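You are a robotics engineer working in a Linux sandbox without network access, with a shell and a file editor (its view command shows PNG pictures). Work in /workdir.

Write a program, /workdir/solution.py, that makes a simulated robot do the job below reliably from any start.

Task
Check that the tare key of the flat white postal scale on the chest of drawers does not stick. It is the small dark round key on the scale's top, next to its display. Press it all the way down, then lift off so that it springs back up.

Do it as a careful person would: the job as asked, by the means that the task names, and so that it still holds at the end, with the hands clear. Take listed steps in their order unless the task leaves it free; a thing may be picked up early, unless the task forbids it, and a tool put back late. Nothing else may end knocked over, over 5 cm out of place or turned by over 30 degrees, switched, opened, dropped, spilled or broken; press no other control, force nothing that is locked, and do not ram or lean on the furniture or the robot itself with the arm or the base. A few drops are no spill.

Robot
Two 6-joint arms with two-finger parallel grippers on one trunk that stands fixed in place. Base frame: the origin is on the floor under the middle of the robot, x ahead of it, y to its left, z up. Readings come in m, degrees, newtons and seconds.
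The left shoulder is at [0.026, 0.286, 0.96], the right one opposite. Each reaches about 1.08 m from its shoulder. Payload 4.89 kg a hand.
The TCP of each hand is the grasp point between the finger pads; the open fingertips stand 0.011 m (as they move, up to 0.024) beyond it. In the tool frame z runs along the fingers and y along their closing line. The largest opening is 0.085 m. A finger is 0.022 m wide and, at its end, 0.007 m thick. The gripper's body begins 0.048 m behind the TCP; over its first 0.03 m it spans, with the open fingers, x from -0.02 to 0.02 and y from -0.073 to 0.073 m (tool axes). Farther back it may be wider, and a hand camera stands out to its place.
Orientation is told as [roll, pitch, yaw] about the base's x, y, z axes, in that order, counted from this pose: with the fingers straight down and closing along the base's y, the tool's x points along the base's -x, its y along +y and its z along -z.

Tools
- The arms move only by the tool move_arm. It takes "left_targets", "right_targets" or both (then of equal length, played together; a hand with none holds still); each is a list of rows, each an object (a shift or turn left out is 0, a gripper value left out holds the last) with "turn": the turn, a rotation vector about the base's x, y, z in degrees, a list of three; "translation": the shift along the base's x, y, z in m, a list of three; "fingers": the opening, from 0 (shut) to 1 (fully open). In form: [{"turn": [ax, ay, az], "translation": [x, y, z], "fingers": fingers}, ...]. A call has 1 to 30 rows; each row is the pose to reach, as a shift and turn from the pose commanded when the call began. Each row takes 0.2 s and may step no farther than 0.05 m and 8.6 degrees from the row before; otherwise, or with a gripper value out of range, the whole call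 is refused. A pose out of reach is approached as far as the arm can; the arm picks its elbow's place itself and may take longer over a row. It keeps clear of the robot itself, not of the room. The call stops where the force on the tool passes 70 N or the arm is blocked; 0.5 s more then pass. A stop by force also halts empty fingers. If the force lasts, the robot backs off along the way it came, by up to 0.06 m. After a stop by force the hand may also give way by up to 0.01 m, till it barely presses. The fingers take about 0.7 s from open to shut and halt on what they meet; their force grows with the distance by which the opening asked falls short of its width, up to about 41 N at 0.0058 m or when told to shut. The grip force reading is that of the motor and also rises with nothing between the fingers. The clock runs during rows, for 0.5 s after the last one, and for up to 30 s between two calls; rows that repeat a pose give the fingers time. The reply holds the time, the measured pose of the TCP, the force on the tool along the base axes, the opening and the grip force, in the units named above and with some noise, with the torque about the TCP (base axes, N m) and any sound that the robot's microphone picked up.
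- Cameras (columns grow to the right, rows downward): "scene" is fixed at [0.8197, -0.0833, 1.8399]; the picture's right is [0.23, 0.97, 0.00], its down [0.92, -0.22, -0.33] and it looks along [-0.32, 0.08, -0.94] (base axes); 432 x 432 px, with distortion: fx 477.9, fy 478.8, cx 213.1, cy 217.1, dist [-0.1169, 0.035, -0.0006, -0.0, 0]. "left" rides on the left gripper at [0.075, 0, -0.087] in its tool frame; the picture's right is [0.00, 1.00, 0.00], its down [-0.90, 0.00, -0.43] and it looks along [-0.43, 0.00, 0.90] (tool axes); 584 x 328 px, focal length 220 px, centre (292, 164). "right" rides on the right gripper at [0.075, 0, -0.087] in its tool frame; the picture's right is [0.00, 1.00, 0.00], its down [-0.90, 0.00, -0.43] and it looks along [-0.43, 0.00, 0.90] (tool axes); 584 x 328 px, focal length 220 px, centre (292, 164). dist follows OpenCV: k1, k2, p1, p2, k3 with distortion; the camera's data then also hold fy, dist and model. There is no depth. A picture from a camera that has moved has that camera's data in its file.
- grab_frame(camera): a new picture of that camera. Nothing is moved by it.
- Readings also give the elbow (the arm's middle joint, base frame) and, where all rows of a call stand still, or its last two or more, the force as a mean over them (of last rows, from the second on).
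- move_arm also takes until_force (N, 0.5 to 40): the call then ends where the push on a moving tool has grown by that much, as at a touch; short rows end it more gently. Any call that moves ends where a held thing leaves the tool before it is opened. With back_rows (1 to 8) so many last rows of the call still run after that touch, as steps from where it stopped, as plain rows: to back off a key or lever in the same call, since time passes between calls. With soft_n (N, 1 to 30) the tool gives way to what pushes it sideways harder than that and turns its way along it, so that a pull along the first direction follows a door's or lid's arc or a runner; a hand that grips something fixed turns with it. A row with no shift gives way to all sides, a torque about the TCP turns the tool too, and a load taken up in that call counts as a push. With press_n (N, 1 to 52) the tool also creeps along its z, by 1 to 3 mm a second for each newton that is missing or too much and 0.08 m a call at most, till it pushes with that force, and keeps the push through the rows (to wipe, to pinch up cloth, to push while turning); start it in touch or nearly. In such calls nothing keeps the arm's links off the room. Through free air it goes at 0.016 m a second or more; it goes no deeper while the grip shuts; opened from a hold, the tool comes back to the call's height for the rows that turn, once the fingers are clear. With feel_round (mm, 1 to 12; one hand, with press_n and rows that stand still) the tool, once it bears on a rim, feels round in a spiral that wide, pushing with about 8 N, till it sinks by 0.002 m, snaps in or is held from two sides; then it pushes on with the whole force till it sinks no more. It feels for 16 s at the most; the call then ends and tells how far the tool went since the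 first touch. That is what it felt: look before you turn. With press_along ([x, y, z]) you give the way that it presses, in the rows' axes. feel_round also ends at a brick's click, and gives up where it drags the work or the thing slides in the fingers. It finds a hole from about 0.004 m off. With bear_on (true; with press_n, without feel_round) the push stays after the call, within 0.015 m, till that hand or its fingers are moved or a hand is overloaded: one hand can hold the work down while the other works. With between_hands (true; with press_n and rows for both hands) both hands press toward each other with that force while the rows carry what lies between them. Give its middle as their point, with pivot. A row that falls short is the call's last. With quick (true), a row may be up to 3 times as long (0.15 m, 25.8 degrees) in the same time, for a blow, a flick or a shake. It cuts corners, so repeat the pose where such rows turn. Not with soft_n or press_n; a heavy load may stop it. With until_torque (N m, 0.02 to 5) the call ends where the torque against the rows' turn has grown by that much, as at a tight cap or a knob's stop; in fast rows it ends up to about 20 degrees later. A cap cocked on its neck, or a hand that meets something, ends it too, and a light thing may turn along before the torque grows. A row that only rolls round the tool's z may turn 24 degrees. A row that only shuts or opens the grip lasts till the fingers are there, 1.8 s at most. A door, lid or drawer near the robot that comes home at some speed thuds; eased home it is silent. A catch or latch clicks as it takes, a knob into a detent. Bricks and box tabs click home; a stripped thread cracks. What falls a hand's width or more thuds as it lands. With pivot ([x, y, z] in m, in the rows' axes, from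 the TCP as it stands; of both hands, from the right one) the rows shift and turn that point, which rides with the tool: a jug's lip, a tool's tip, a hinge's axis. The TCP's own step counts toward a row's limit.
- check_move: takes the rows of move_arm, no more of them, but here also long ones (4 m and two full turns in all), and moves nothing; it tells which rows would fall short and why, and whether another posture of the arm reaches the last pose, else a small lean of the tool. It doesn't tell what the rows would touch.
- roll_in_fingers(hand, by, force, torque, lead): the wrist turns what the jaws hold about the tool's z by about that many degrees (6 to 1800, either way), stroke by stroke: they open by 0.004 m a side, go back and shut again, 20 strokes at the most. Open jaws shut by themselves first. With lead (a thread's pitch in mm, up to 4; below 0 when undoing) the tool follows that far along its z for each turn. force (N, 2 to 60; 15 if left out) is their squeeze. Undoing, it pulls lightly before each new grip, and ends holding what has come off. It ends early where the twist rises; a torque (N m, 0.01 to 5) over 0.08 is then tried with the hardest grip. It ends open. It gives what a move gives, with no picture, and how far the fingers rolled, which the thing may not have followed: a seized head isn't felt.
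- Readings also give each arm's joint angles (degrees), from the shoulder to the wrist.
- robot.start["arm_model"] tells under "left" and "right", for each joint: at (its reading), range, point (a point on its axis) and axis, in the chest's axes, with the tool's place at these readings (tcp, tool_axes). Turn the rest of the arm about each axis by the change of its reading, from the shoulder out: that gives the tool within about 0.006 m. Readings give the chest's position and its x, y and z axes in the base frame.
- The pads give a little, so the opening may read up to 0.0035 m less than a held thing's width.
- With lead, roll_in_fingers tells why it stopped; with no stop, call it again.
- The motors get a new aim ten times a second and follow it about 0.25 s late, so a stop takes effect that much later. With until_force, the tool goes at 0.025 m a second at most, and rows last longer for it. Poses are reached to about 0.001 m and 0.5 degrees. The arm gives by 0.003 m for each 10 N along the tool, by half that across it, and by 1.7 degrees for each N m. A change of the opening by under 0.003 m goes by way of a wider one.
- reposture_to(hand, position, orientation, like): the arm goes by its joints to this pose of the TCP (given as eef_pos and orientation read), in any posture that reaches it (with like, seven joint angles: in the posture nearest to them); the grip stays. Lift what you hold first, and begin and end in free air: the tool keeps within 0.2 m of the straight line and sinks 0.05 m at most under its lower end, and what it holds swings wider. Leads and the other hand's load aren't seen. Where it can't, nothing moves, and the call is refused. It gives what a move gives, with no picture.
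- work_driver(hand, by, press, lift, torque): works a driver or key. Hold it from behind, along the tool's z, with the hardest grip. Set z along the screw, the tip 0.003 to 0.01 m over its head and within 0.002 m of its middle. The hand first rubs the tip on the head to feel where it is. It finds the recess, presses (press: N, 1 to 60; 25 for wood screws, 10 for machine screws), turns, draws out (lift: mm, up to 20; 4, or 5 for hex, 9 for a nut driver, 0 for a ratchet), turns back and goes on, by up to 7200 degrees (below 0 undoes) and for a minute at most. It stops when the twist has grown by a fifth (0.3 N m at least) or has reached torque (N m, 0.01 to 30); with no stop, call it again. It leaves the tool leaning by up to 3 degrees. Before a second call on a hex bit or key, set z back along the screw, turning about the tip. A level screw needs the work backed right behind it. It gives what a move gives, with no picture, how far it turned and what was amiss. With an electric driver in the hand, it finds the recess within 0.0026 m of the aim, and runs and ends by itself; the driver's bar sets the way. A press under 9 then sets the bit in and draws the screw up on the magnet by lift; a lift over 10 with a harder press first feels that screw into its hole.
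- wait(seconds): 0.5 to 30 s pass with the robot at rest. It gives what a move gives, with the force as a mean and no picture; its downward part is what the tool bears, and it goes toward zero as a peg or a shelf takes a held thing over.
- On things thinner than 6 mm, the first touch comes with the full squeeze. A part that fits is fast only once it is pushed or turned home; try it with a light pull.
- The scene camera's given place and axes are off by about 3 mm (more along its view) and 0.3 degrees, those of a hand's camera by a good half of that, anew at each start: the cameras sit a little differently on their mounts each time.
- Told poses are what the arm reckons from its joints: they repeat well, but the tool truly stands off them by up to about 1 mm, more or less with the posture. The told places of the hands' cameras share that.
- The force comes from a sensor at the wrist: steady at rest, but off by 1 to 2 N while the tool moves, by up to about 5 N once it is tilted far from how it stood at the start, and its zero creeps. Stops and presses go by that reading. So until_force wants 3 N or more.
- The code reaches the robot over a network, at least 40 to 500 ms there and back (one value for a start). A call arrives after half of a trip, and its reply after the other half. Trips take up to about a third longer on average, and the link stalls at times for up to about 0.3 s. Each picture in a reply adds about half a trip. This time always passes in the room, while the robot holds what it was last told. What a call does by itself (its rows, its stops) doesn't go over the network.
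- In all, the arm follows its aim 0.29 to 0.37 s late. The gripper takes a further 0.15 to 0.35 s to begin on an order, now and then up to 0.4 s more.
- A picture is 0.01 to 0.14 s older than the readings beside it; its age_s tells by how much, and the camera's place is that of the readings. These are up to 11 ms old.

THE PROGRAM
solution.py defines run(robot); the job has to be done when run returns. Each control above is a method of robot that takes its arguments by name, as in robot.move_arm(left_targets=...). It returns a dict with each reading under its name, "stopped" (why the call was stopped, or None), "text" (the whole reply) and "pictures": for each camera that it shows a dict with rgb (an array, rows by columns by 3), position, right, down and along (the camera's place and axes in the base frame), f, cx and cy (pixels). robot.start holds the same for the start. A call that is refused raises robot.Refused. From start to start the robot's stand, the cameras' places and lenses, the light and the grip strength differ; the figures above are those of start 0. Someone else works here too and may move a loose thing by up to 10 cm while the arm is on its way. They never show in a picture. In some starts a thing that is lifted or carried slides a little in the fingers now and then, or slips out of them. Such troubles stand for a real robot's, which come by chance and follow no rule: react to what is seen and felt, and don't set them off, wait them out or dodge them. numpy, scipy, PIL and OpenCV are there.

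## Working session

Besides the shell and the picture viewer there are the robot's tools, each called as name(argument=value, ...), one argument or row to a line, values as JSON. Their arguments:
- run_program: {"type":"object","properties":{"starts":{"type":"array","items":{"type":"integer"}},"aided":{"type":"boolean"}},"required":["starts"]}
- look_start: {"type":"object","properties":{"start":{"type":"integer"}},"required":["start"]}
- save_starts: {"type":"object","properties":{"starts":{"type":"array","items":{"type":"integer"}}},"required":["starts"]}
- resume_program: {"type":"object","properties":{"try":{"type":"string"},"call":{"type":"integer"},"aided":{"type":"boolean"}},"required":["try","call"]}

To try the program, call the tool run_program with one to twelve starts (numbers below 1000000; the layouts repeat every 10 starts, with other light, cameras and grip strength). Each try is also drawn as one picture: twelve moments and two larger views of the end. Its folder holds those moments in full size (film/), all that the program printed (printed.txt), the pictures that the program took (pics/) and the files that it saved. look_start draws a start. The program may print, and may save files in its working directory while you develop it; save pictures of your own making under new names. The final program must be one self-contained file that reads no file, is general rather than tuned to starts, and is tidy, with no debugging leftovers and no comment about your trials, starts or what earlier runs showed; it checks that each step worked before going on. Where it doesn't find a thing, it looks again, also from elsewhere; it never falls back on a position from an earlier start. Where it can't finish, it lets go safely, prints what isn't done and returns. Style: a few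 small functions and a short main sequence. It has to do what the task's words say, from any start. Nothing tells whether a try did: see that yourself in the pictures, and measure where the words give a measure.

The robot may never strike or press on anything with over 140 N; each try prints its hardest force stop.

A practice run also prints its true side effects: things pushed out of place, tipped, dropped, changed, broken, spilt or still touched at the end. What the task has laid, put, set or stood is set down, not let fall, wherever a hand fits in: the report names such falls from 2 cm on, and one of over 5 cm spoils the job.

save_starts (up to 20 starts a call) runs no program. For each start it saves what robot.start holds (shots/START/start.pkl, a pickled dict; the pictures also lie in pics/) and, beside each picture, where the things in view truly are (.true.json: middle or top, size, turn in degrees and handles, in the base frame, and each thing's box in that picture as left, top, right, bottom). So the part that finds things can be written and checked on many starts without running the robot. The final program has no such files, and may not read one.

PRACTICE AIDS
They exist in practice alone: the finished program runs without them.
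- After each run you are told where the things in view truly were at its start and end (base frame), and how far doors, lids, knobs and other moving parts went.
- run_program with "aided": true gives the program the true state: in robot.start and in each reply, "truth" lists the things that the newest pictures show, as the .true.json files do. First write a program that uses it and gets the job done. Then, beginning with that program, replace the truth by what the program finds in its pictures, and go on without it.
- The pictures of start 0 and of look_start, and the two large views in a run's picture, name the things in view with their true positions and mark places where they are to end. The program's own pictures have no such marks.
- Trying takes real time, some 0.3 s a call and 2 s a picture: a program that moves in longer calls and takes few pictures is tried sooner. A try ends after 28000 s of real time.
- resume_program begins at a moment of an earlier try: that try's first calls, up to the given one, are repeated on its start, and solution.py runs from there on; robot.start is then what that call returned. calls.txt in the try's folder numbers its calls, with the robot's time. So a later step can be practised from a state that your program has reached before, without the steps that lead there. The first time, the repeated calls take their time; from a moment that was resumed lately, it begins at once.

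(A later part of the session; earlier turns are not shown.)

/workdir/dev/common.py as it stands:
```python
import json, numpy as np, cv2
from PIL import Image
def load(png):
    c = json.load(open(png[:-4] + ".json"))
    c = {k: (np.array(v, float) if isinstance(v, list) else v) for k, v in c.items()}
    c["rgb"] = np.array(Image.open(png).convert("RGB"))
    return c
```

View /tmp/t.png

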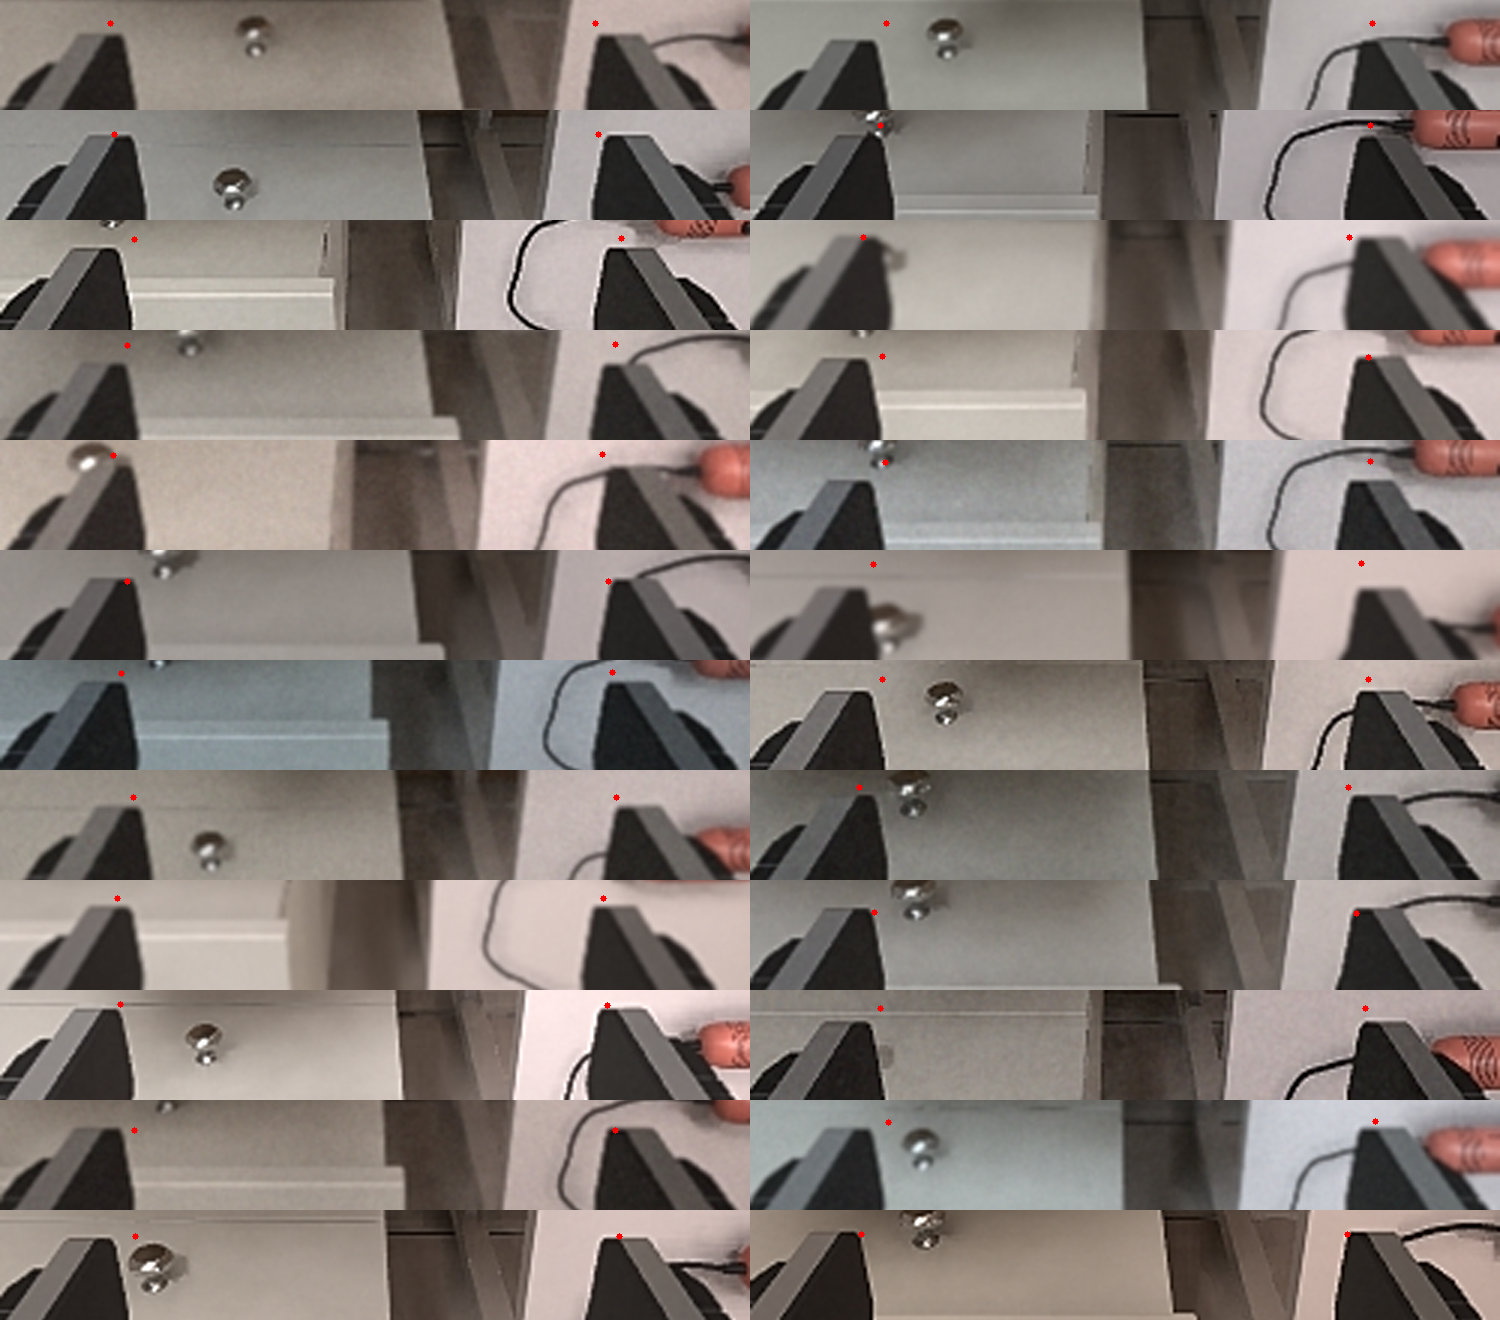

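```bash
cd /workdir; cat > solution.py <<'EOF'
"""Press the postal scale's tare key all the way down and let it spring back up."""
import cv2
import numpy as np
from scipy.spatial.transform import Rotation

# The scale's face (m).
KEY_WIDTH = 0.0175
DISPLAY_LENGTH, DISPLAY_WIDTH = 0.057, 0.022
KEY_TO_DISPLAY = 0.054

# The robot (m, degrees).
SHOULDERS = {"left": np.array([0.026, 0.286, 0.96]), "right": np.array([0.026, -0.286, 0.96])}
TIP = np.array([-0.011, 0.0, -0.024])  # lowest edge of the shut fingers, from the TCP of an unturned hand
LEAN = 35.0                            # forward lean: gives reach and keeps the key in the camera's view
UP = np.array([0.0, 0.0, 1.0])

# Places of the fingertip as (ahead, left, up) from the key's middle, along the hand's heading (m).
STAND_OFF = (-0.10, 0.0, 0.15)
SIDE_VIEWS = ((-0.02, 0.04, 0.07), (-0.02, -0.04, 0.07))
HOVER = (0.0, 0.0, 0.025)
NEAR = (0.0, 0.0, 0.008)

# The press (m, N).
STEP = 0.0007
DEEPEST = 0.022
TOUCH_FORCE, FULL_FORCE, FORCE_LIMIT = 1.1, 6.0, 14.0
LEAST_STROKE = 0.0007


class Trouble(Exception):
    """A step did not work."""


# ---------------------------------------------------------------- seeing

def optics(cam):
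    """The camera's matrix, its distortion, and its axes as rows."""
    matrix = np.array([[cam["f"], 0, cam["cx"] - 0.5], [0, cam.get("fy", cam["f"]), cam["cy"] - 0.5], [0, 0, 1]])
    return matrix, np.array(cam.get("dist", np.zeros(5)), float), np.array([cam["right"], cam["down"], cam["along"]])


def dark_discs(cam):
    """Yield the middles of dark, level discs, each placed as far off as a key of its looks would be."""
    matrix, dist, axes = optics(cam)
    grey = cv2.GaussianBlur(cam["rgb"].astype(np.float32).mean(axis=2), (0, 0), 0.6) + 1
    shade = grey / cv2.morphologyEx(grey, cv2.MORPH_CLOSE, np.ones((45, 45), np.uint8))
    shade = cv2.resize(shade, None, fx=3, fy=3)
    for level in (0.58, 0.45, 0.7):
        for outline in cv2.findContours(np.uint8(shade < level), cv2.RETR_LIST, cv2.CHAIN_APPROX_SIMPLE)[0]:
            hull = cv2.convexHull(outline)
            if not 100 < cv2.contourArea(hull) < 15000:
                continue
            flat = cv2.undistortPoints((hull - 1.0) / 3, matrix, dist).reshape(-1, 2)
            rays = np.c_[flat, np.ones(len(flat))] @ axes
            if rays[:, 2].max() > -0.2:
                continue
            rim = np.float32(rays[:, :2] / -rays[:, 2:])  # on a level plane 1 m under the camera
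            blob = cv2.moments(rim * 1000)
            radius = np.sqrt(blob["m00"] / np.pi) / 1000
            if radius > 0.75 * cv2.minEnclosingCircle(rim)[1]:
                middle = np.array([blob["m10"], blob["m01"]]) / blob["m00"] / 1000
                yield cam["position"] + np.r_[middle, -1] * KEY_WIDTH / (2 * radius)


def top_view(cam, point, half):
    """The level plane round the point as seen from above, 1 mm a pixel; rows run along x, columns along y."""
    matrix, dist, axes = optics(cam)
    x, y, z = (point - cam["position"]) * 1000
    view = np.array([[-z, 0, half - y], [0, -z, half - x], [0, 0, 1]])
    turn = np.array([[0, 1, 0], [1, 0, 0], [0, 0, -1]]) @ axes.T
    maps = cv2.initUndistortRectifyMap(matrix, dist, turn, view, (2 * half + 1,) * 2, cv2.CV_32FC1)
    return cv2.remap(cam["rgb"], *maps, cv2.INTER_LINEAR).astype(np.float32)


def display_beside(cam, point, half=115):
    """If the disc lies on white at the end of a green display: (misfit, seen size over true size), else None."""
    view = top_view(cam, point, half)
    away = np.hypot(*np.mgrid[-half:half + 1, -half:half + 1]) / 1000
    ring = (away > 0.75 * KEY_WIDTH) & (away < 1.1 * KEY_WIDTH)
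    grey = view.mean(axis=2)
    if np.percentile(grey[ring], 10) < 1.4 * np.median(grey[away < 0.45 * KEY_WIDTH]):
        return None
    colour = np.log(cv2.GaussianBlur(view, (0, 0), 1.5) + 5)
    green = colour[..., 1] - (colour[..., 0] + colour[..., 2]) / 2
    mask = np.uint8(green > np.median(green[ring]) + 0.04)
    mask = cv2.morphologyEx(mask, cv2.MORPH_OPEN, np.ones((3, 3), np.uint8))
    fits = []
    for outline in cv2.findContours(mask, cv2.RETR_EXTERNAL, cv2.CHAIN_APPROX_SIMPLE)[0]:
        if cv2.contourArea(outline) < 400:
            continue
        offset = np.array(cv2.minAreaRect(outline)[0]) - half
        distance = max(np.linalg.norm(offset), 1.0)
        size = distance / 1000 / KEY_TO_DISPLAY
        along, across = np.array([offset, [-offset[1], offset[0]]]) / distance @ outline[:, 0].T / 1000 / size
        misfit = max(abs(size - 1) / 0.35, abs(np.ptp(along) / DISPLAY_LENGTH - 1) / 0.25,
                     abs(np.ptp(across) / DISPLAY_WIDTH - 1) / 0.45)
        if misfit < 1:
            fits.append((misfit, size))
    return min(fits, default=None)


def find_key(cam):
    """The key's middle from one picture, or None. Its direction is exact, its distance only rough."""
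    best_misfit, key = np.inf, None
    for point in dark_discs(cam):
        fit = display_beside(cam, point)
        if fit and fit[0] < best_misfit - 0.25:
            best_misfit, key = fit[0], cam["position"] + (point - cam["position"]) / fit[1]
    return key


def crosswise(ray):
    """The matrix that keeps the part of a vector that lies across the ray."""
    return np.eye(3) - np.outer(ray, ray) / (ray @ ray)


def triangulate(sightings):
    """The point nearest to the lines of sight (eye, point), and how far the worst of them misses it."""
    lines = [(crosswise(point - eye), eye) for eye, point in sightings]
    point = np.linalg.solve(sum(m for m, _ in lines), sum(m @ eye for m, eye in lines))
    return point, max(np.linalg.norm(m @ (point - eye)) for m, eye in lines)


# ---------------------------------------------------------------- moving

class Hand:
    """One hand with its fingers shut, steered by the lowest edge of its fingertips."""

    def __init__(self, robot, side):
        self.robot, self.side, self.reply = robot, side, robot.start
        self.home = self.tip(), self.turn()
        self.heading = 0.0

    def turn(self):
        return Rotation.from_euler("xyz", self.reply[self.side + "_orientation"], degrees=True)

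    def tip(self):
        return self.reply[self.side + "_eef_pos"] + self.turn().apply(TIP)

    def force(self):
        return self.reply[self.side + "_wrist_force"][2]

    def picture(self):
        return self.robot.grab_frame(camera=self.side)["pictures"][self.side]

    def play(self, rows, **options):
        self.reply = self.robot.move_arm(**{self.side + "_targets": rows}, **options)
        if self.reply["stopped"]:
            raise Trouble(f"the {self.side} hand was stopped: {self.reply['stopped']}")

    def shift(self, rise):
        """Move straight up or down by a small step and settle."""
        self.play([{"translation": [0.0, 0.0, rise]}] * 2)

    def go(self, tip, turn=None, **options):
        """Move straight to a pose in free air, leaning along the heading unless a turn is given."""
        if turn is None:
            turn = Rotation.from_euler("xyz", [0, -LEAN, self.heading], degrees=True)
        shift = tip - turn.apply(TIP) - self.reply[self.side + "_eef_pos"]
        spin = (turn * self.turn().inv()).as_rotvec(degrees=True)
        count = int(max(np.linalg.norm(shift) / 0.03, np.linalg.norm(spin) / 6)) + 2
        parts = [*np.linspace(0, 1, count + 1)[1:], 1.0]
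        self.play([{"translation": (shift * p).tolist(), "turn": (spin * p).tolist(), "fingers": 0.0}
                   for p in parts], **options)
        miss = np.linalg.norm(self.tip() - tip)
        if miss > 0.004:
            raise Trouble(f"the {self.side} hand ended {miss * 1000:.0f} mm from its aim")

    def face(self, point):
        x, y, _ = point - SHOULDERS[self.side]
        self.heading = np.degrees(np.arctan2(y, x))

    def go_by(self, point, offset, **options):
        self.go(point + Rotation.from_euler("z", self.heading, degrees=True).apply(offset), **options)

    def withdraw(self):
        """Lift off whatever is under the fingers and go back to where the hand began."""
        if np.linalg.norm(self.tip() - self.home[0]) < 0.01:
            return
        try:
            if self.tip()[2] < self.home[0][2] - 0.08:
                self.play([{"translation": [0.0, 0.0, 0.01 * i]} for i in range(1, 5)])
            self.go(*self.home)
        except (Trouble, self.robot.Refused) as trouble:
            print("While withdrawing:", trouble)


# ---------------------------------------------------------------- the job

def views(robot, hands):
    """Yield pictures of the space ahead: from the scene camera, then from each hand held farther and farther out."""
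    for _ in range(2):
        yield robot.grab_frame(camera="scene")["pictures"]["scene"]
    for hand in hands.values():
        outward = np.sign(SHOULDERS[hand.side][1])
        for ahead, aside, heading in ((0.62, 0.15, 0), (0.72, 0.08, -10), (0.72, 0.22, 10)):
            hand.heading = heading * outward
            hand.go(np.array([ahead, aside * outward, hand.home[0][2] - 0.02]))
            yield hand.picture()
        hand.withdraw()
        yield robot.grab_frame(camera="scene")["pictures"]["scene"]


def search(robot, hands):
    """The rough place of the key."""
    for cam in views(robot, hands):
        key = find_key(cam)
        if key is not None:
            return key
    raise Trouble("no camera shows the tare key")


def sight(hand):
    """A line of sight (eye, point) from the hand's camera to the key."""
    for _ in range(2):
        cam = hand.picture()
        key = find_key(cam)
        if key is not None:
            return np.array(cam["position"]), key
    raise Trouble("the hand's camera does not show the tare key")


def aim(hand, key):
    """Measure the key from both sides and hover over it; begin anew if it has moved meanwhile."""
    for _ in range(3):
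        hand.face(key)
        hand.go_by(key, STAND_OFF)
        key = sight(hand)[1]
        hand.face(key)
        sightings = []
        for offset in SIDE_VIEWS:
            hand.go_by(key, offset)
            sightings.append(sight(hand))
        key, miss = triangulate(sightings)
        print("DBG tri", key, miss, [p for _, p in sightings])
        if miss < 0.002 and all(np.linalg.norm(point - key) < 0.015 for _, point in sightings):
            hand.go_by(key, HOVER)
            sightings.append(sight(hand))
            key, miss = triangulate(sightings)
            print("DBG tri3", key, miss, sightings[-1][1])
            if miss < 0.002 and np.linalg.norm(sightings[-1][1] - key) < 0.015:
                return key
        key = sightings[-1][1]
    raise Trouble("the views of the key do not agree")


def stroke(trace, zero):
    """How far above its lowest place the fingertip still felt a push, from readings of (height, force)."""
    bottom = min(height for height, _ in trace)
    return max((height - bottom for height, force in trace if force - zero > TOUCH_FORCE), default=0.0)


def press(hand, key):
    """Push down in small steps until the key has given way and then stands hard on its stop."""
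    zero = hand.force()
    hand.go_by(key, NEAR, until_force=FULL_FORCE)
    trace, clicked = [(hand.tip()[2], hand.force())], False
    for _ in range(int(DEEPEST / STEP)):
        hand.shift(-STEP)
        trace.append((hand.tip()[2], hand.force()))
        clicked = clicked or "click" in hand.reply["text"]
        push = hand.force() - zero
        if push > FORCE_LIMIT:
            raise Trouble("the key takes too much force")
        if push > FULL_FORCE and len(trace) > 2 and trace[-3][0] - trace[-1][0] < STEP / 2:
            break
    else:
        raise Trouble("the fingertip met no stop")
    print("DBG down", hand.tip(), zero, [(round(float(h - trace[-1][0]) * 1000, 1), f) for h, f in trace], clicked, stroke(trace, zero))
    if not clicked and stroke(trace, zero) < LEAST_STROKE:
        raise Trouble("nothing gave way under the fingertip")
    print(f"The key is down on its stop under {push:.1f} N" + (" and has clicked." if clicked else "."))


def release(hand):
    """Lift off in small steps, feeling that the key follows the fingertip up."""
    trace = [(hand.tip()[2], hand.force())]
    for _ in range(int(DEEPEST / STEP)):
        hand.shift(STEP)
        trace.append((hand.tip()[2], hand.force()))
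        if trace[-1][0] - trace[0][0] > 0.004:
            break
    print("DBG up", [(round(float(h - trace[0][0]) * 1000, 1), f) for h, f in trace], stroke(trace, hand.force()))
    if stroke(trace, zero=hand.force()) < LEAST_STROKE:
        raise Trouble("the key was not felt to spring back")


def run(robot):
    hands = {side: Hand(robot, side) for side in SHOULDERS}
    for _ in range(3):
        try:
            key = search(robot, hands)
            print("DBG rough", key)
            hand, other = sorted(hands.values(), key=lambda h: np.linalg.norm(key - SHOULDERS[h.side]))
            other.withdraw()
            key = aim(hand, key)
            press(hand, key)
            release(hand)
            print("Done: the tare key went all the way down and sprang back up; it does not stick.")
            return
        except (Trouble, robot.Refused) as trouble:
            print("This attempt failed:", trouble)
        finally:
            for hand in hands.values():
                hand.withdraw()
    print("Not done: the tare key could not be confirmed to go all the way down and spring back up.")
EOF
cat > dev/test_find.py <<'EOF'
import sys,time,glob; sys.path[:0]=['dev','.']
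from common import *
import pickle, solution as S
np.set_printoptions(precision=1,suppress=True)
rng=np.random.default_rng(0)
def aug(c):
    c=dict(c); im=c['rgb'].astype(np.float32)
    im=cv2.GaussianBlur(im,(0,0),rng.uniform(.1,.9))*rng.uniform(.55,1.25)*rng.uniform(.92,1.08,3)+rng.normal(0,rng.uniform(0,4),im.shape)
    c['rgb']=np.clip(im,0,255).astype(np.uint8); return c
E=[];miss=0;T=0;n=0;hand=[0,0,0]
for i in range(60):
    s=pickle.load(open(f'shots/{i}/start.pkl','rb'))
    k=np.array(json.load(open(f'shots/{i}/pics/000_scene.true.json'))['things'][0]['centre'])
    for a in range(4):
        c=s['pictures']['scene']; c=aug(c) if a else c
        t=time.time(); p=S.find_key(c); T+=time.time()-t; n+=1
        if p is None: print('miss',i,a); miss+=1
        else:
            E.append((p-k)*1000)
            if np.linalg.norm(p-k)>.05: print('far',i,a,(p-k)*1000)
    for h in ('left','right'):
        p=S.find_key(s['pictures'][h])
        if p is None: hand[0]+=1
        elif np.linalg.norm(p-k)<.06: hand[1]+=1
        else: hand[2]+=1; print('hand far',i,h,(p-k)*1000)
E=np.array(E); print(miss,n,E.mean(0),E.std(0),abs(E).max(0),T/n,hand)
for f in sorted(glob.glob('runs/00[34]*/pics/*_left.png')):
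    p=S.find_key(load(f)); print(f,None if p is None else (p-[.874,.015,.9695])*1000)
EOF
python3 dev/test_find.py
```

```text
hand far 2 left [ -640.3   -64.4 -1097.9]
hand far 9 right [101.4  44.9 -69.4]
hand far 12 right [ 53.2  19.5 -34.9]
hand far 17 right [ 49.7  19.1 -36.2]
hand far 44 right [110.4  41.2 -74. ]
hand far 46 right [ 76.1  19.8 -56.6]
hand far 58 right [ 68.8  23.1 -57.7]
0 240 [-0.8  0.5 14.2] [3.6 4.8 8.6] [10.3 14.5 47.9] 0.07875828742980957 [74, 39, 7]
runs/003_start1/pics/000_left.png [-3.3  2.3 -2.4]
runs/003_start1/pics/005_left.png [-3.3  2.3  0.6]
runs/003_start1/pics/007_left.png [-2.3  2.4 -0.7]
runs/003_start1/pics/010_left.png [-2.1  2.6  0.7]
runs/003_start1/pics/013_left.png None
runs/003_start1/pics/016_left.png None
runs/003_start1/pics/018_left.png None
runs/004_start1/pics/000_left.png [-3.3  2.3 -2.4]
runs/004_start1/pics/018_left.png [-4.7  3.5  2.5]
runs/004_start1/pics/021_left.png [-1.7  2.8 -0.1]
runs/004_start1/pics/023_left.png [-0.9  2.5 -0.6]
runs/004_start1/pics/026_left.png [-0.5  2.3 -1.4]
runs/004_start1/pics/029_left.png [-0.   2.4 -1.9]
runs/004_start1/pics/031_left.png [-0.3  2.5 -1.8]
runs/004_start1/pics/065_left.png None
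runs/004_start1/pics/099_left.png [-0.4  2.4 -1.9]
```

```bash
cd /workdir; cat > dev/fp.py <<'EOF'
import sys; sys.path[:0]=['dev','.']
from common import *
import pickle, solution as S
out=[]
for i,h in ((2,'left'),(9,'right'),(44,'right'),(12,'right')):
    c=pickle.load(open(f'shots/{i}/start.pkl','rb'))['pictures'][h]
    p=S.find_key(c); v=S.top_view(c,p,115)
    out.append(np.hstack([c['rgb'],cv2.resize(v.astype(np.uint8),(328,328))]))
Image.fromarray(np.vstack([np.hstack(out[:2]),np.hstack(out[2:])])).save('/tmp/f.png')
EOF
python3 dev/fp.py
```

```text
(no output)
```

View /tmp/f.png

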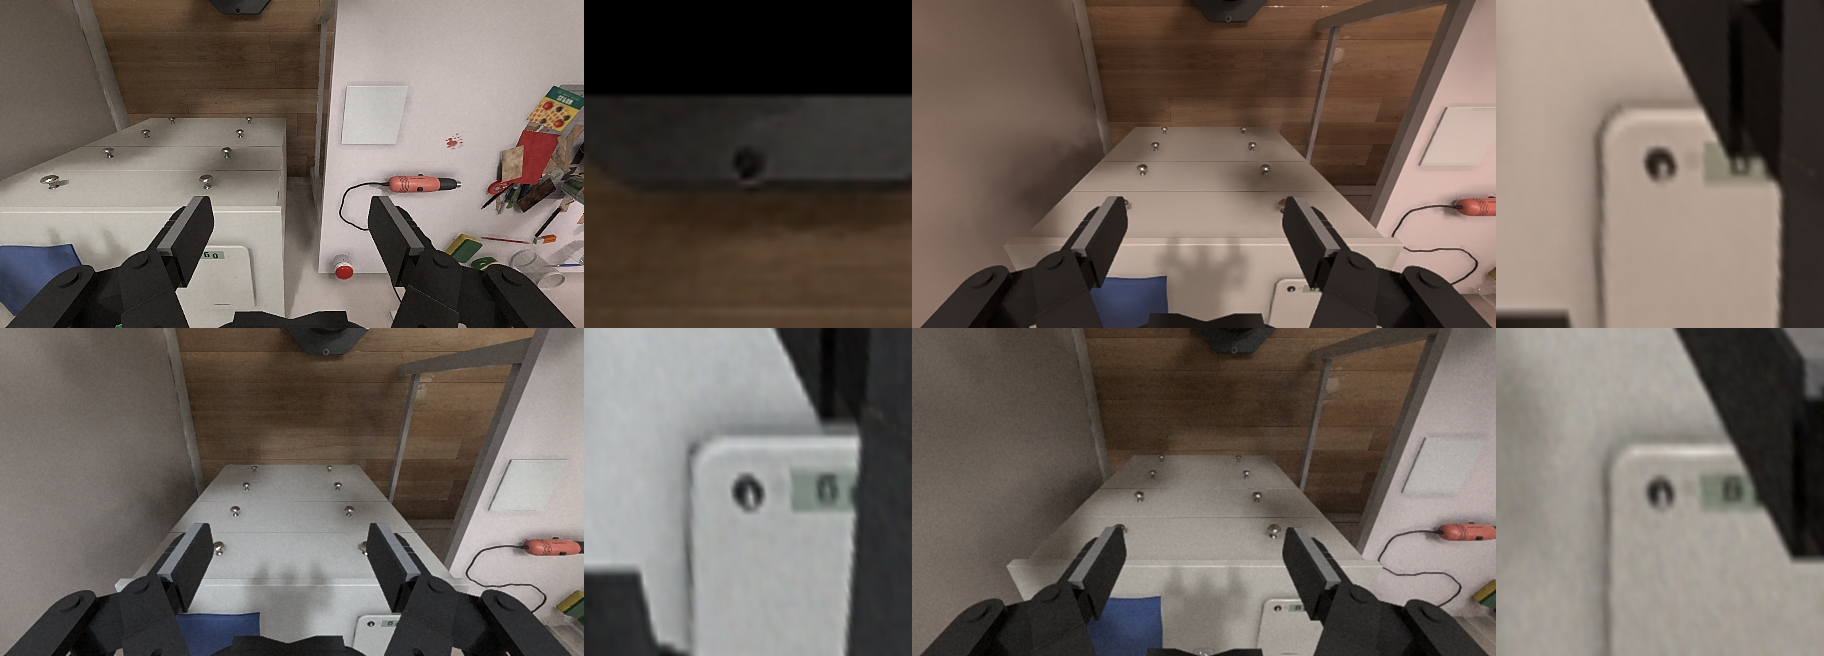

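```bash
cd /workdir; python3 - <<'EOF'
s=open('solution.py').read()
s=s.replace('''    grey = view.mean(axis=2)
    if np.percentile(grey[ring], 10) < 1.4 * np.median(grey[away < 0.45 * KEY_WIDTH]):
        return None
''','''    grey = view.mean(axis=2)
    plate = np.percentile(grey[ring], 10)
    if plate < 1.4 * np.median(grey[away < 0.45 * KEY_WIDTH]) or plate < 0.35 * np.percentile(cam["rgb"], 95):
        return None
''')
s=s.replace('''        if misfit < 1:
''','''        border = cv2.drawContours(np.zeros_like(mask), [cv2.convexHull(outline)], 0, 1, 8) > 0
        if misfit < 1 and np.percentile(grey[border], 5) > 0.4 * plate:
''')
s=s.replace('''"""If the disc lies on white at the end of a green display: (misfit, seen size over true size), else None."""''','''"""(Misfit, seen size over true size) if the disc lies on white at the end of a whole green display, else None."""''')
open('solution.py','w').write(s)
EOF
python3 dev/test_find.py
```

```text
0 240 [-0.8  0.5 14.2] [3.6 4.8 8.6] [10.3 14.5 47.9] 0.08330418368180594 [83, 37, 0]
runs/003_start1/pics/000_left.png [-3.3  2.3 -2.4]
runs/003_start1/pics/005_left.png [-3.3  2.3  0.6]
runs/003_start1/pics/007_left.png [-2.3  2.4 -0.7]
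runs/003_start1/pics/010_left.png [-2.1  2.6  0.7]
runs/003_start1/pics/013_left.png None
runs/003_start1/pics/016_left.png None
runs/003_start1/pics/018_left.png None
runs/004_start1/pics/000_left.png [-3.3  2.3 -2.4]
runs/004_start1/pics/018_left.png [-4.7  3.5  2.5]
runs/004_start1/pics/021_left.png [-1.7  2.8 -0.1]
runs/004_start1/pics/023_left.png [-0.9  2.5 -0.6]
runs/004_start1/pics/026_left.png [-0.5  2.3 -1.4]
runs/004_start1/pics/029_left.png [-0.   2.4 -1.9]
runs/004_start1/pics/031_left.png [-0.3  2.5 -1.8]
runs/004_start1/pics/065_left.png None
runs/004_start1/pics/099_left.png [-0.4  2.4 -1.9]
```

run_program(
  starts=[0,1,2,3,4,5],
)

```text
start 0: the program ran to its end; ended at 48 s after 38 calls; force stops 0; side effects: none; picture: runs/007_start0/film.png
truly, at the start (base frame, m): postal scale tare button middle [0.824, 0.065, 0.969], slid to -0.0 (shut 0.0, open 0.002)
truly, at the end (base frame, m): postal scale tare button middle [0.824, 0.065, 0.969], slid to -0.0 (shut 0.0, open 0.002)
truly, parts that move: postal scale tare button slides from 0 (shut) to 2 (open) mm: -0 at the start, -0 to 2 on the way, -0 at the end; top craft chest drawer slides from 0 (shut) to 343 (open) mm: 0 at the start, 0 to 0 on the way, 0 at the end; second craft chest drawer slides from 0 (shut) to 343 (open) mm: 0 at the start, 0 to 0 on the way, 0 at the end
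DBG rough [0.82373855 0.0644777  0.98012247]
DBG tri [0.82510631 0.06510838 0.96822485] 9.93427503061278e-05 [array([0.82366951, 0.06597949, 0.96955372]), array([0.82537395, 0.06508971, 0.96812174])]
DBG tri3 [0.82507119 0.06508285 0.96826401] 0.00011855086182443421 [0.82360652 0.06545653 0.96931101]
DBG down [0.8248829  0.06535356 0.9686478 ] 0.1 [(7.6, -0.2), (6.5, 0.0), (6.6, 0.1), (5.5, 0.2), (4.5, 0.4), (4.5, 0.2), (3.4, 0.1), (2.3, 0.6), (1.8, 1.4), (1.7, 1.8), (1.2, 2.3), (0.8, 2.8), (0.2, 3.0), (0.1, 5.0), (0.1, 5.0), (0.0, 6.4)] True 0.0017832432484827798
The key is down on its stop under 6.3 N and has clicked.
DBG up [(0.0, 6.4), (0.0, 6.7), (0.1, 4.6), (0.2, 3.3), (0.6, 1.9), (0.7, 1.8), (1.4, 1.3), (1.8, 1.1), (2.4, -0.5), (2.5, -0.5), (3.6, -1.0), (4.7, -0.7)] 0.0017832432484827798
Done: the tare key went all the way down and sprang back up; it does not stick.

start 1: the program ran to its end; ended at 46 s after 34 calls; force stops 0; side effects: none; picture: runs/007_start1/film.png
truly, at the start (base frame, m): postal scale tare button middle [0.874, 0.015, 0.969], slid to -0.0 (shut 0.0, open 0.002)
truly, at the end (base frame, m): postal scale tare button middle [0.874, 0.015, 0.969], slid to -0.0 (shut 0.0, open 0.002)
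truly, parts that move: postal scale tare button slides from 0 (shut) to 2 (open) mm: -0 at the start, -0 to 2 on the way, -0 at the end; top craft chest drawer slides from 0 (shut) to 343 (open) mm: 0 at the start, 0 to 0 on the way, 0 at the end; second craft chest drawer slides from 0 (shut) to 343 (open) mm: 0 at the start, 0 to 0 on the way, 0 at the end
DBG rough [0.873523   0.01266056 0.98412675]
DBG tri [0.87563792 0.01660983 0.96618245] 3.1087279379263846e-05 [array([0.87256998, 0.01868904, 0.96941148]), array([0.87333499, 0.01671131, 0.96816717])]
DBG tri3 [0.87557599 0.01663093 0.96628681] 6.900820883500951e-05 [0.87312372 0.01743737 0.96808401]
DBG down [0.87506568 0.01641653 0.96813938] 0.1 [(5.7, 0.7), (4.7, 0.6), (4.7, 0.4), (3.8, 0.6), (2.8, 0.7), (2.8, 0.5), (2.1, 1.3), (1.3, 2.0), (0.8, 2.5), (0.4, 2.9), (0.1, 3.3), (-0.0, 4.6), (0.0, 6.2)] True 0.0021167567515171237
The key is down on its stop under 6.1 N and has clicked.
DBG up [(0.0, 6.2), (-0.0, 4.8), (0.1, 3.3), (0.1, 3.4), (0.6, 2.0), (1.1, 1.8), (1.4, 1.5), (2.4, 0.2), (2.5, 0.1), (3.6, 0.2), (4.3, 0.1)] 0.0013917402704740622
Done: the tare key went all the way down and sprang back up; it does not stick.

start 2: the program ran to its end; ended at 62 s after 43 calls; force stops 0; side effects: none; picture: runs/007_start2/film.png
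truly, at the start (base frame, m): postal scale tare button middle [0.824, 0.015, 0.969], slid to -0.0 (shut 0.0, open 0.002)
truly, at the end (base frame, m): postal scale tare button middle [0.824, 0.015, 0.969], slid to -0.0 (shut 0.0, open 0.002)
truly, parts that move: postal scale tare button slides from 0 (shut) to 2 (open) mm: -0 at the start, -0 to 2 on the way, -0 at the end; top craft chest drawer slides from 0 (shut) to 343 (open) mm: 0 at the start, 0 to 0 on the way, 0 at the end; second craft chest drawer slides from 0 (shut) to 343 (open) mm: 0 at the start, 0 to 0 on the way, 0 at the end
DBG rough [0.82618117 0.0142766  0.97552143]
DBG tri [0.82284704 0.01309116 0.96869933] 2.0024032426282763e-06 [array([0.82022526, 0.01486196, 0.97146726]), array([0.82295034, 0.01308717, 0.96861069])]
DBG tri3 [0.82278889 0.0131292  0.96881007] 8.146302356396246e-05 [0.82246825 0.01327086 0.96913513]
DBG down [0.82259879 0.01365972 0.96873101] -0.6 [(8.5, -0.6), (7.6, -0.4), (7.7, -0.4), (6.3, -0.4), (5.5, -0.4), (4.5, -0.7), (4.5, -0.6), (3.6, -0.4), (2.3, -0.5), (2.4, -0.6), (1.8, 0.8), (1.3, 0.8), (0.9, 1.2), (0.3, 1.7), (0.1, 4.0), (0.1, 3.9), (-0.0, 5.3), (-0.0, 5.4), (0.0, 7.0)] True 0.0017837178863941983
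The key is down on its stop under 7.6 N and has clicked.
DBG up [(0.0, 7.0), (0.0, 6.6), (-0.0, 5.3), (0.1, 4.1), (0.1, 4.0), (0.2, 2.8), (0.7, 1.4), (1.2, 0.8), (1.6, 0.3), (1.8, -0.1), (2.9, -0.8), (2.9, -0.9), (4.0, -1.0), (5.1, -1.0)] 0.0015837178863941093
Done: the tare key went all the way down and sprang back up; it does not stick.

start 3: the program ran to its end; ended at 60 s after 42 calls; force stops 0; side effects: none; picture: runs/007_start3/film.png
truly, at the start (base frame, m): postal scale tare button middle [0.824, 0.065, 0.969], slid to -0.0 (shut 0.0, open 0.002)
truly, at the end (base frame, m): postal scale tare button middle [0.824, 0.065, 0.969], slid to -0.0 (shut 0.0, open 0.002)
truly, parts that move: postal scale tare button slides from 0 (shut) to 2 (open) mm: -0 at the start, -0 to 2 on the way, -0 at the end; top craft chest drawer slides from 0 (shut) to 343 (open) mm: 0 at the start, 0 to 0 on the way, 0 at the end; second craft chest drawer slides from 0 (shut) to 343 (open) mm: 0 at the start, 0 to 0 on the way, 0 at the end
DBG rough [0.83054105 0.07575942 0.98253228]
DBG tri [0.8254491  0.06549442 0.96947467] 4.965170362079054e-05 [array([0.82473409, 0.06592617, 0.97013961]), array([0.82701815, 0.06552824, 0.96816047])]
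DBG tri3 [0.82542678 0.06535035 0.96943156] 0.0002794845566257072 [0.82548736 0.06504624 0.96928572]
DBG down [0.8253109  0.06458469 0.96835626] 0.8 [(8.8, 1.2), (9.0, 0.9), (7.9, 1.4), (6.8, 1.6), (6.9, 1.3), (5.8, 2.0), (4.7, 1.6), (4.7, 1.3), (3.8, 1.1), (2.8, 1.1), (2.8, 1.4), (2.3, 2.2), (1.5, 2.1), (1.0, 3.3), (0.4, 3.3), (0.3, 3.6), (0.2, 5.3), (0.1, 6.8), (0.1, 6.8), (0.0, 8.7)] True 0.0057747461673451905
The key is down on its stop under 7.9 N and has clicked.
DBG up [(0.0, 8.7), (0.0, 8.7), (0.1, 7.3), (0.2, 5.0), (0.2, 3.7), (0.2, 3.9), (0.7, 2.5), (1.3, 2.1), (1.7, 1.7), (1.9, 1.6), (2.9, 0.4), (4.1, 0.8)] 0.0012830850394658366
Done: the tare key went all the way down and sprang back up; it does not stick.

start 4: the program ran to its end; ended at 55 s after 39 calls; force stops 0; side effects: none; picture: runs/007_start4/film.png
truly, at the start (base frame, m): postal scale tare button middle [0.874, 0.015, 0.969], slid to -0.0 (shut 0.0, open 0.002)
truly, at the end (base frame, m): postal scale tare button middle [0.874, 0.015, 0.969], slid to -0.0 (shut 0.0, open 0.002)
truly, parts that move: postal scale tare button slides from 0 (shut) to 2 (open) mm: -0 at the start, -0 to 2 on the way, -0 at the end; top craft chest drawer slides from 0 (shut) to 343 (open) mm: 0 at the start, 0 to 0 on the way, 0 at the end; second craft chest drawer slides from 0 (shut) to 343 (open) mm: 0 at the start, 0 to 0 on the way, 0 at the end
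DBG rough [0.87769709 0.01864559 0.98650777]
DBG tri [0.87650555 0.017183   0.96601577] 7.712280443407191e-05 [array([0.87392382, 0.01897363, 0.9688713 ]), array([0.87442826, 0.0172845 , 0.96776553])]
DBG tri3 [0.87645559 0.01710728 0.96606071] 0.0001713503946926384 [0.87496945 0.01741708 0.96713308]
DBG down [0.8760671  0.01738768 0.96796511] 1.9 [(6.7, 1.4), (5.8, 1.9), (5.9, 1.9), (4.7, 1.7), (3.6, 1.9), (3.6, 1.9), (2.6, 2.0), (1.9, 3.1), (1.3, 3.5), (0.8, 4.0), (0.5, 3.9), (0.2, 3.9), (0.1, 6.2), (0.1, 6.2), (-0.0, 7.6), (0.0, 9.3)] True 0.0018830857014275892
The key is down on its stop under 7.4 N and has clicked.
DBG up [(0.0, 9.3), (-0.0, 8.0), (-0.0, 8.1), (0.1, 6.7), (0.2, 5.3), (0.2, 5.6), (0.7, 4.0), (1.2, 3.2), (1.7, 2.9), (2.5, 1.7), (2.7, 1.8), (3.6, 1.8), (4.7, 1.8)] 0.0011830857014275553
Done: the tare key went all the way down and sprang back up; it does not stick.

start 5: the program ran to its end; ended at 60 s after 41 calls; force stops 0; side effects: none; picture: runs/007_start5/film.png
truly, at the start (base frame, m): postal scale tare button middle [0.824, 0.015, 0.969], slid to -0.0 (shut 0.0, open 0.002); postal scale middle [0.91, 0.07, 0.959], turned -90.0 degrees
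truly, at the end (base frame, m): postal scale tare button middle [0.824, 0.015, 0.969], slid to -0.0 (shut 0.0, open 0.002); postal scale middle [0.91, 0.07, 0.959], turned -90.0 degrees
truly, parts that move: postal scale tare button slides from 0 (shut) to 2 (open) mm: -0 at the start, -0 to 2 on the way, -0 at the end; top craft chest drawer slides from 0 (shut) to 343 (open) mm: 0 at the start, 0 to 0 on the way, 0 at the end; second craft chest drawer slides from 0 (shut) to 343 (open) mm: 0 at the start, 0 to 0 on the way, 0 at the end
DBG rough [0.81970574 0.02157034 0.9841624 ]
DBG tri [0.82276908 0.01554297 0.96776205] 0.00012188211369197778 [array([0.82054666, 0.01707374, 0.97022969]), array([0.82074048, 0.01565823, 0.96935491])]
DBG tri3 [0.82272162 0.01546792 0.96779237] 0.00016598213099293263 [0.8204658  0.01605436 0.96934627]
DBG down [0.82227073 0.01540211 0.96836487] 1.1 [(8.0, 1.2), (7.0, 0.6), (7.1, 0.9), (5.9, 1.1), (5.1, 0.9), (5.2, 0.7), (3.9, 1.8), (2.9, 2.0), (2.3, 2.1), (2.2, 2.0), (1.6, 2.8), (0.9, 3.1), (0.5, 3.5), (0.2, 5.2), (0.2, 5.1), (0.1, 7.1), (0.1, 7.1), (0.0, 9.0)] True 0.0015745091130417999
The key is down on its stop under 7.9 N and has clicked.
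DBG up [(0.0, 9.0), (0.0, 9.2), (0.1, 7.6), (0.1, 5.7), (0.1, 5.9), (0.2, 4.2), (0.7, 3.5), (1.4, 2.8), (1.8, 2.6), (2.1, 2.4), (3.2, 1.2), (3.2, 0.7), (4.2, 1.1)] 0.002074509113041745
Done: the tare key went all the way down and sprang back up; it does not stick.
```

View /workdir/runs/007_start4/film.png

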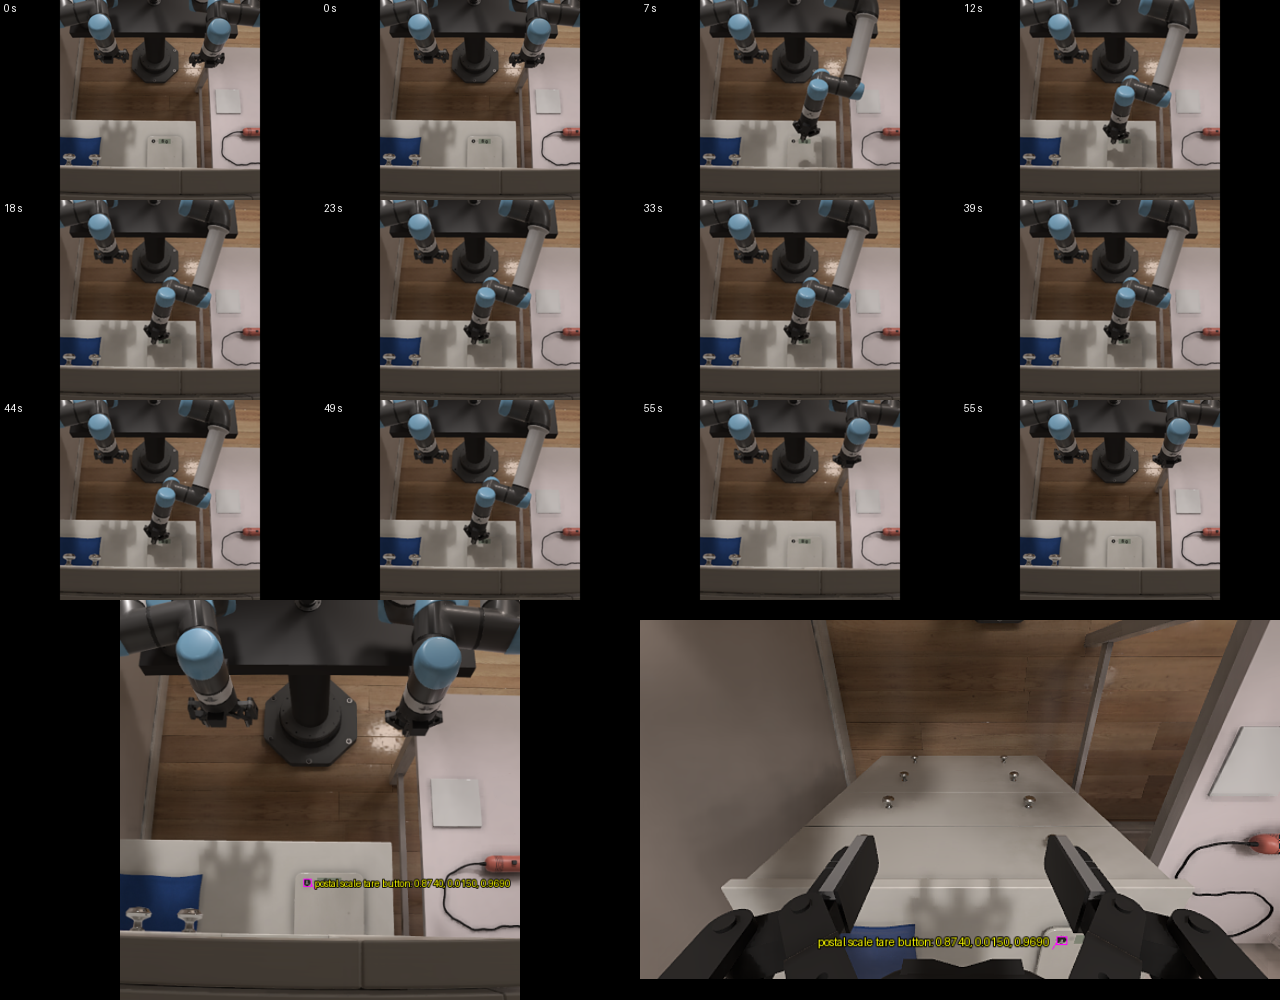

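```bash
cd /workdir; python3 -c "
from PIL import Image
import glob
W=Image.new('RGB',(438*4,246*6))
for i in range(6):
  fs=sorted(glob.glob(f'runs/007_start{i}/pics/*_left.png'))[1:]
  for j,n in enumerate(fs):
    W.paste(Image.open(n).resize((438,246)),(438*j,246*i))
W.save('/tmp/h.png')
"; cat runs/007_start4/calls.txt | tr '\n' ';'
```

```text
1 0.2 s grab_frame;2 3.8 s move_arm;3 4.0 s grab_frame;4 6.6 s move_arm;5 6.8 s grab_frame;6 9.0 s move_arm;7 9.2 s grab_frame;8 11.3 s move_arm;9 11.6 s grab_frame;10 13.6 s move_arm;11 14.9 s move_arm;12 16.3 s move_arm;13 17.6 s move_arm;14 18.9 s move_arm;15 20.3 s move_arm;16 21.6 s move_arm;17 22.9 s move_arm;18 24.2 s move_arm;19 25.5 s move_arm;20 26.8 s move_arm;21 28.1 s move_arm;22 29.4 s move_arm;23 30.7 s move_arm;24 32.0 s move_arm;25 33.3 s move_arm;26 34.6 s move_arm;27 35.9 s move_arm;28 37.3 s move_arm;29 38.6 s move_arm;30 39.9 s move_arm;31 41.2 s move_arm;32 42.5 s move_arm;33 43.8 s move_arm;34 45.1 s move_arm;35 46.4 s move_arm;36 47.7 s move_arm;37 49.0 s move_arm;38 50.7 s move_arm;39 54.9 s move_arm;
```

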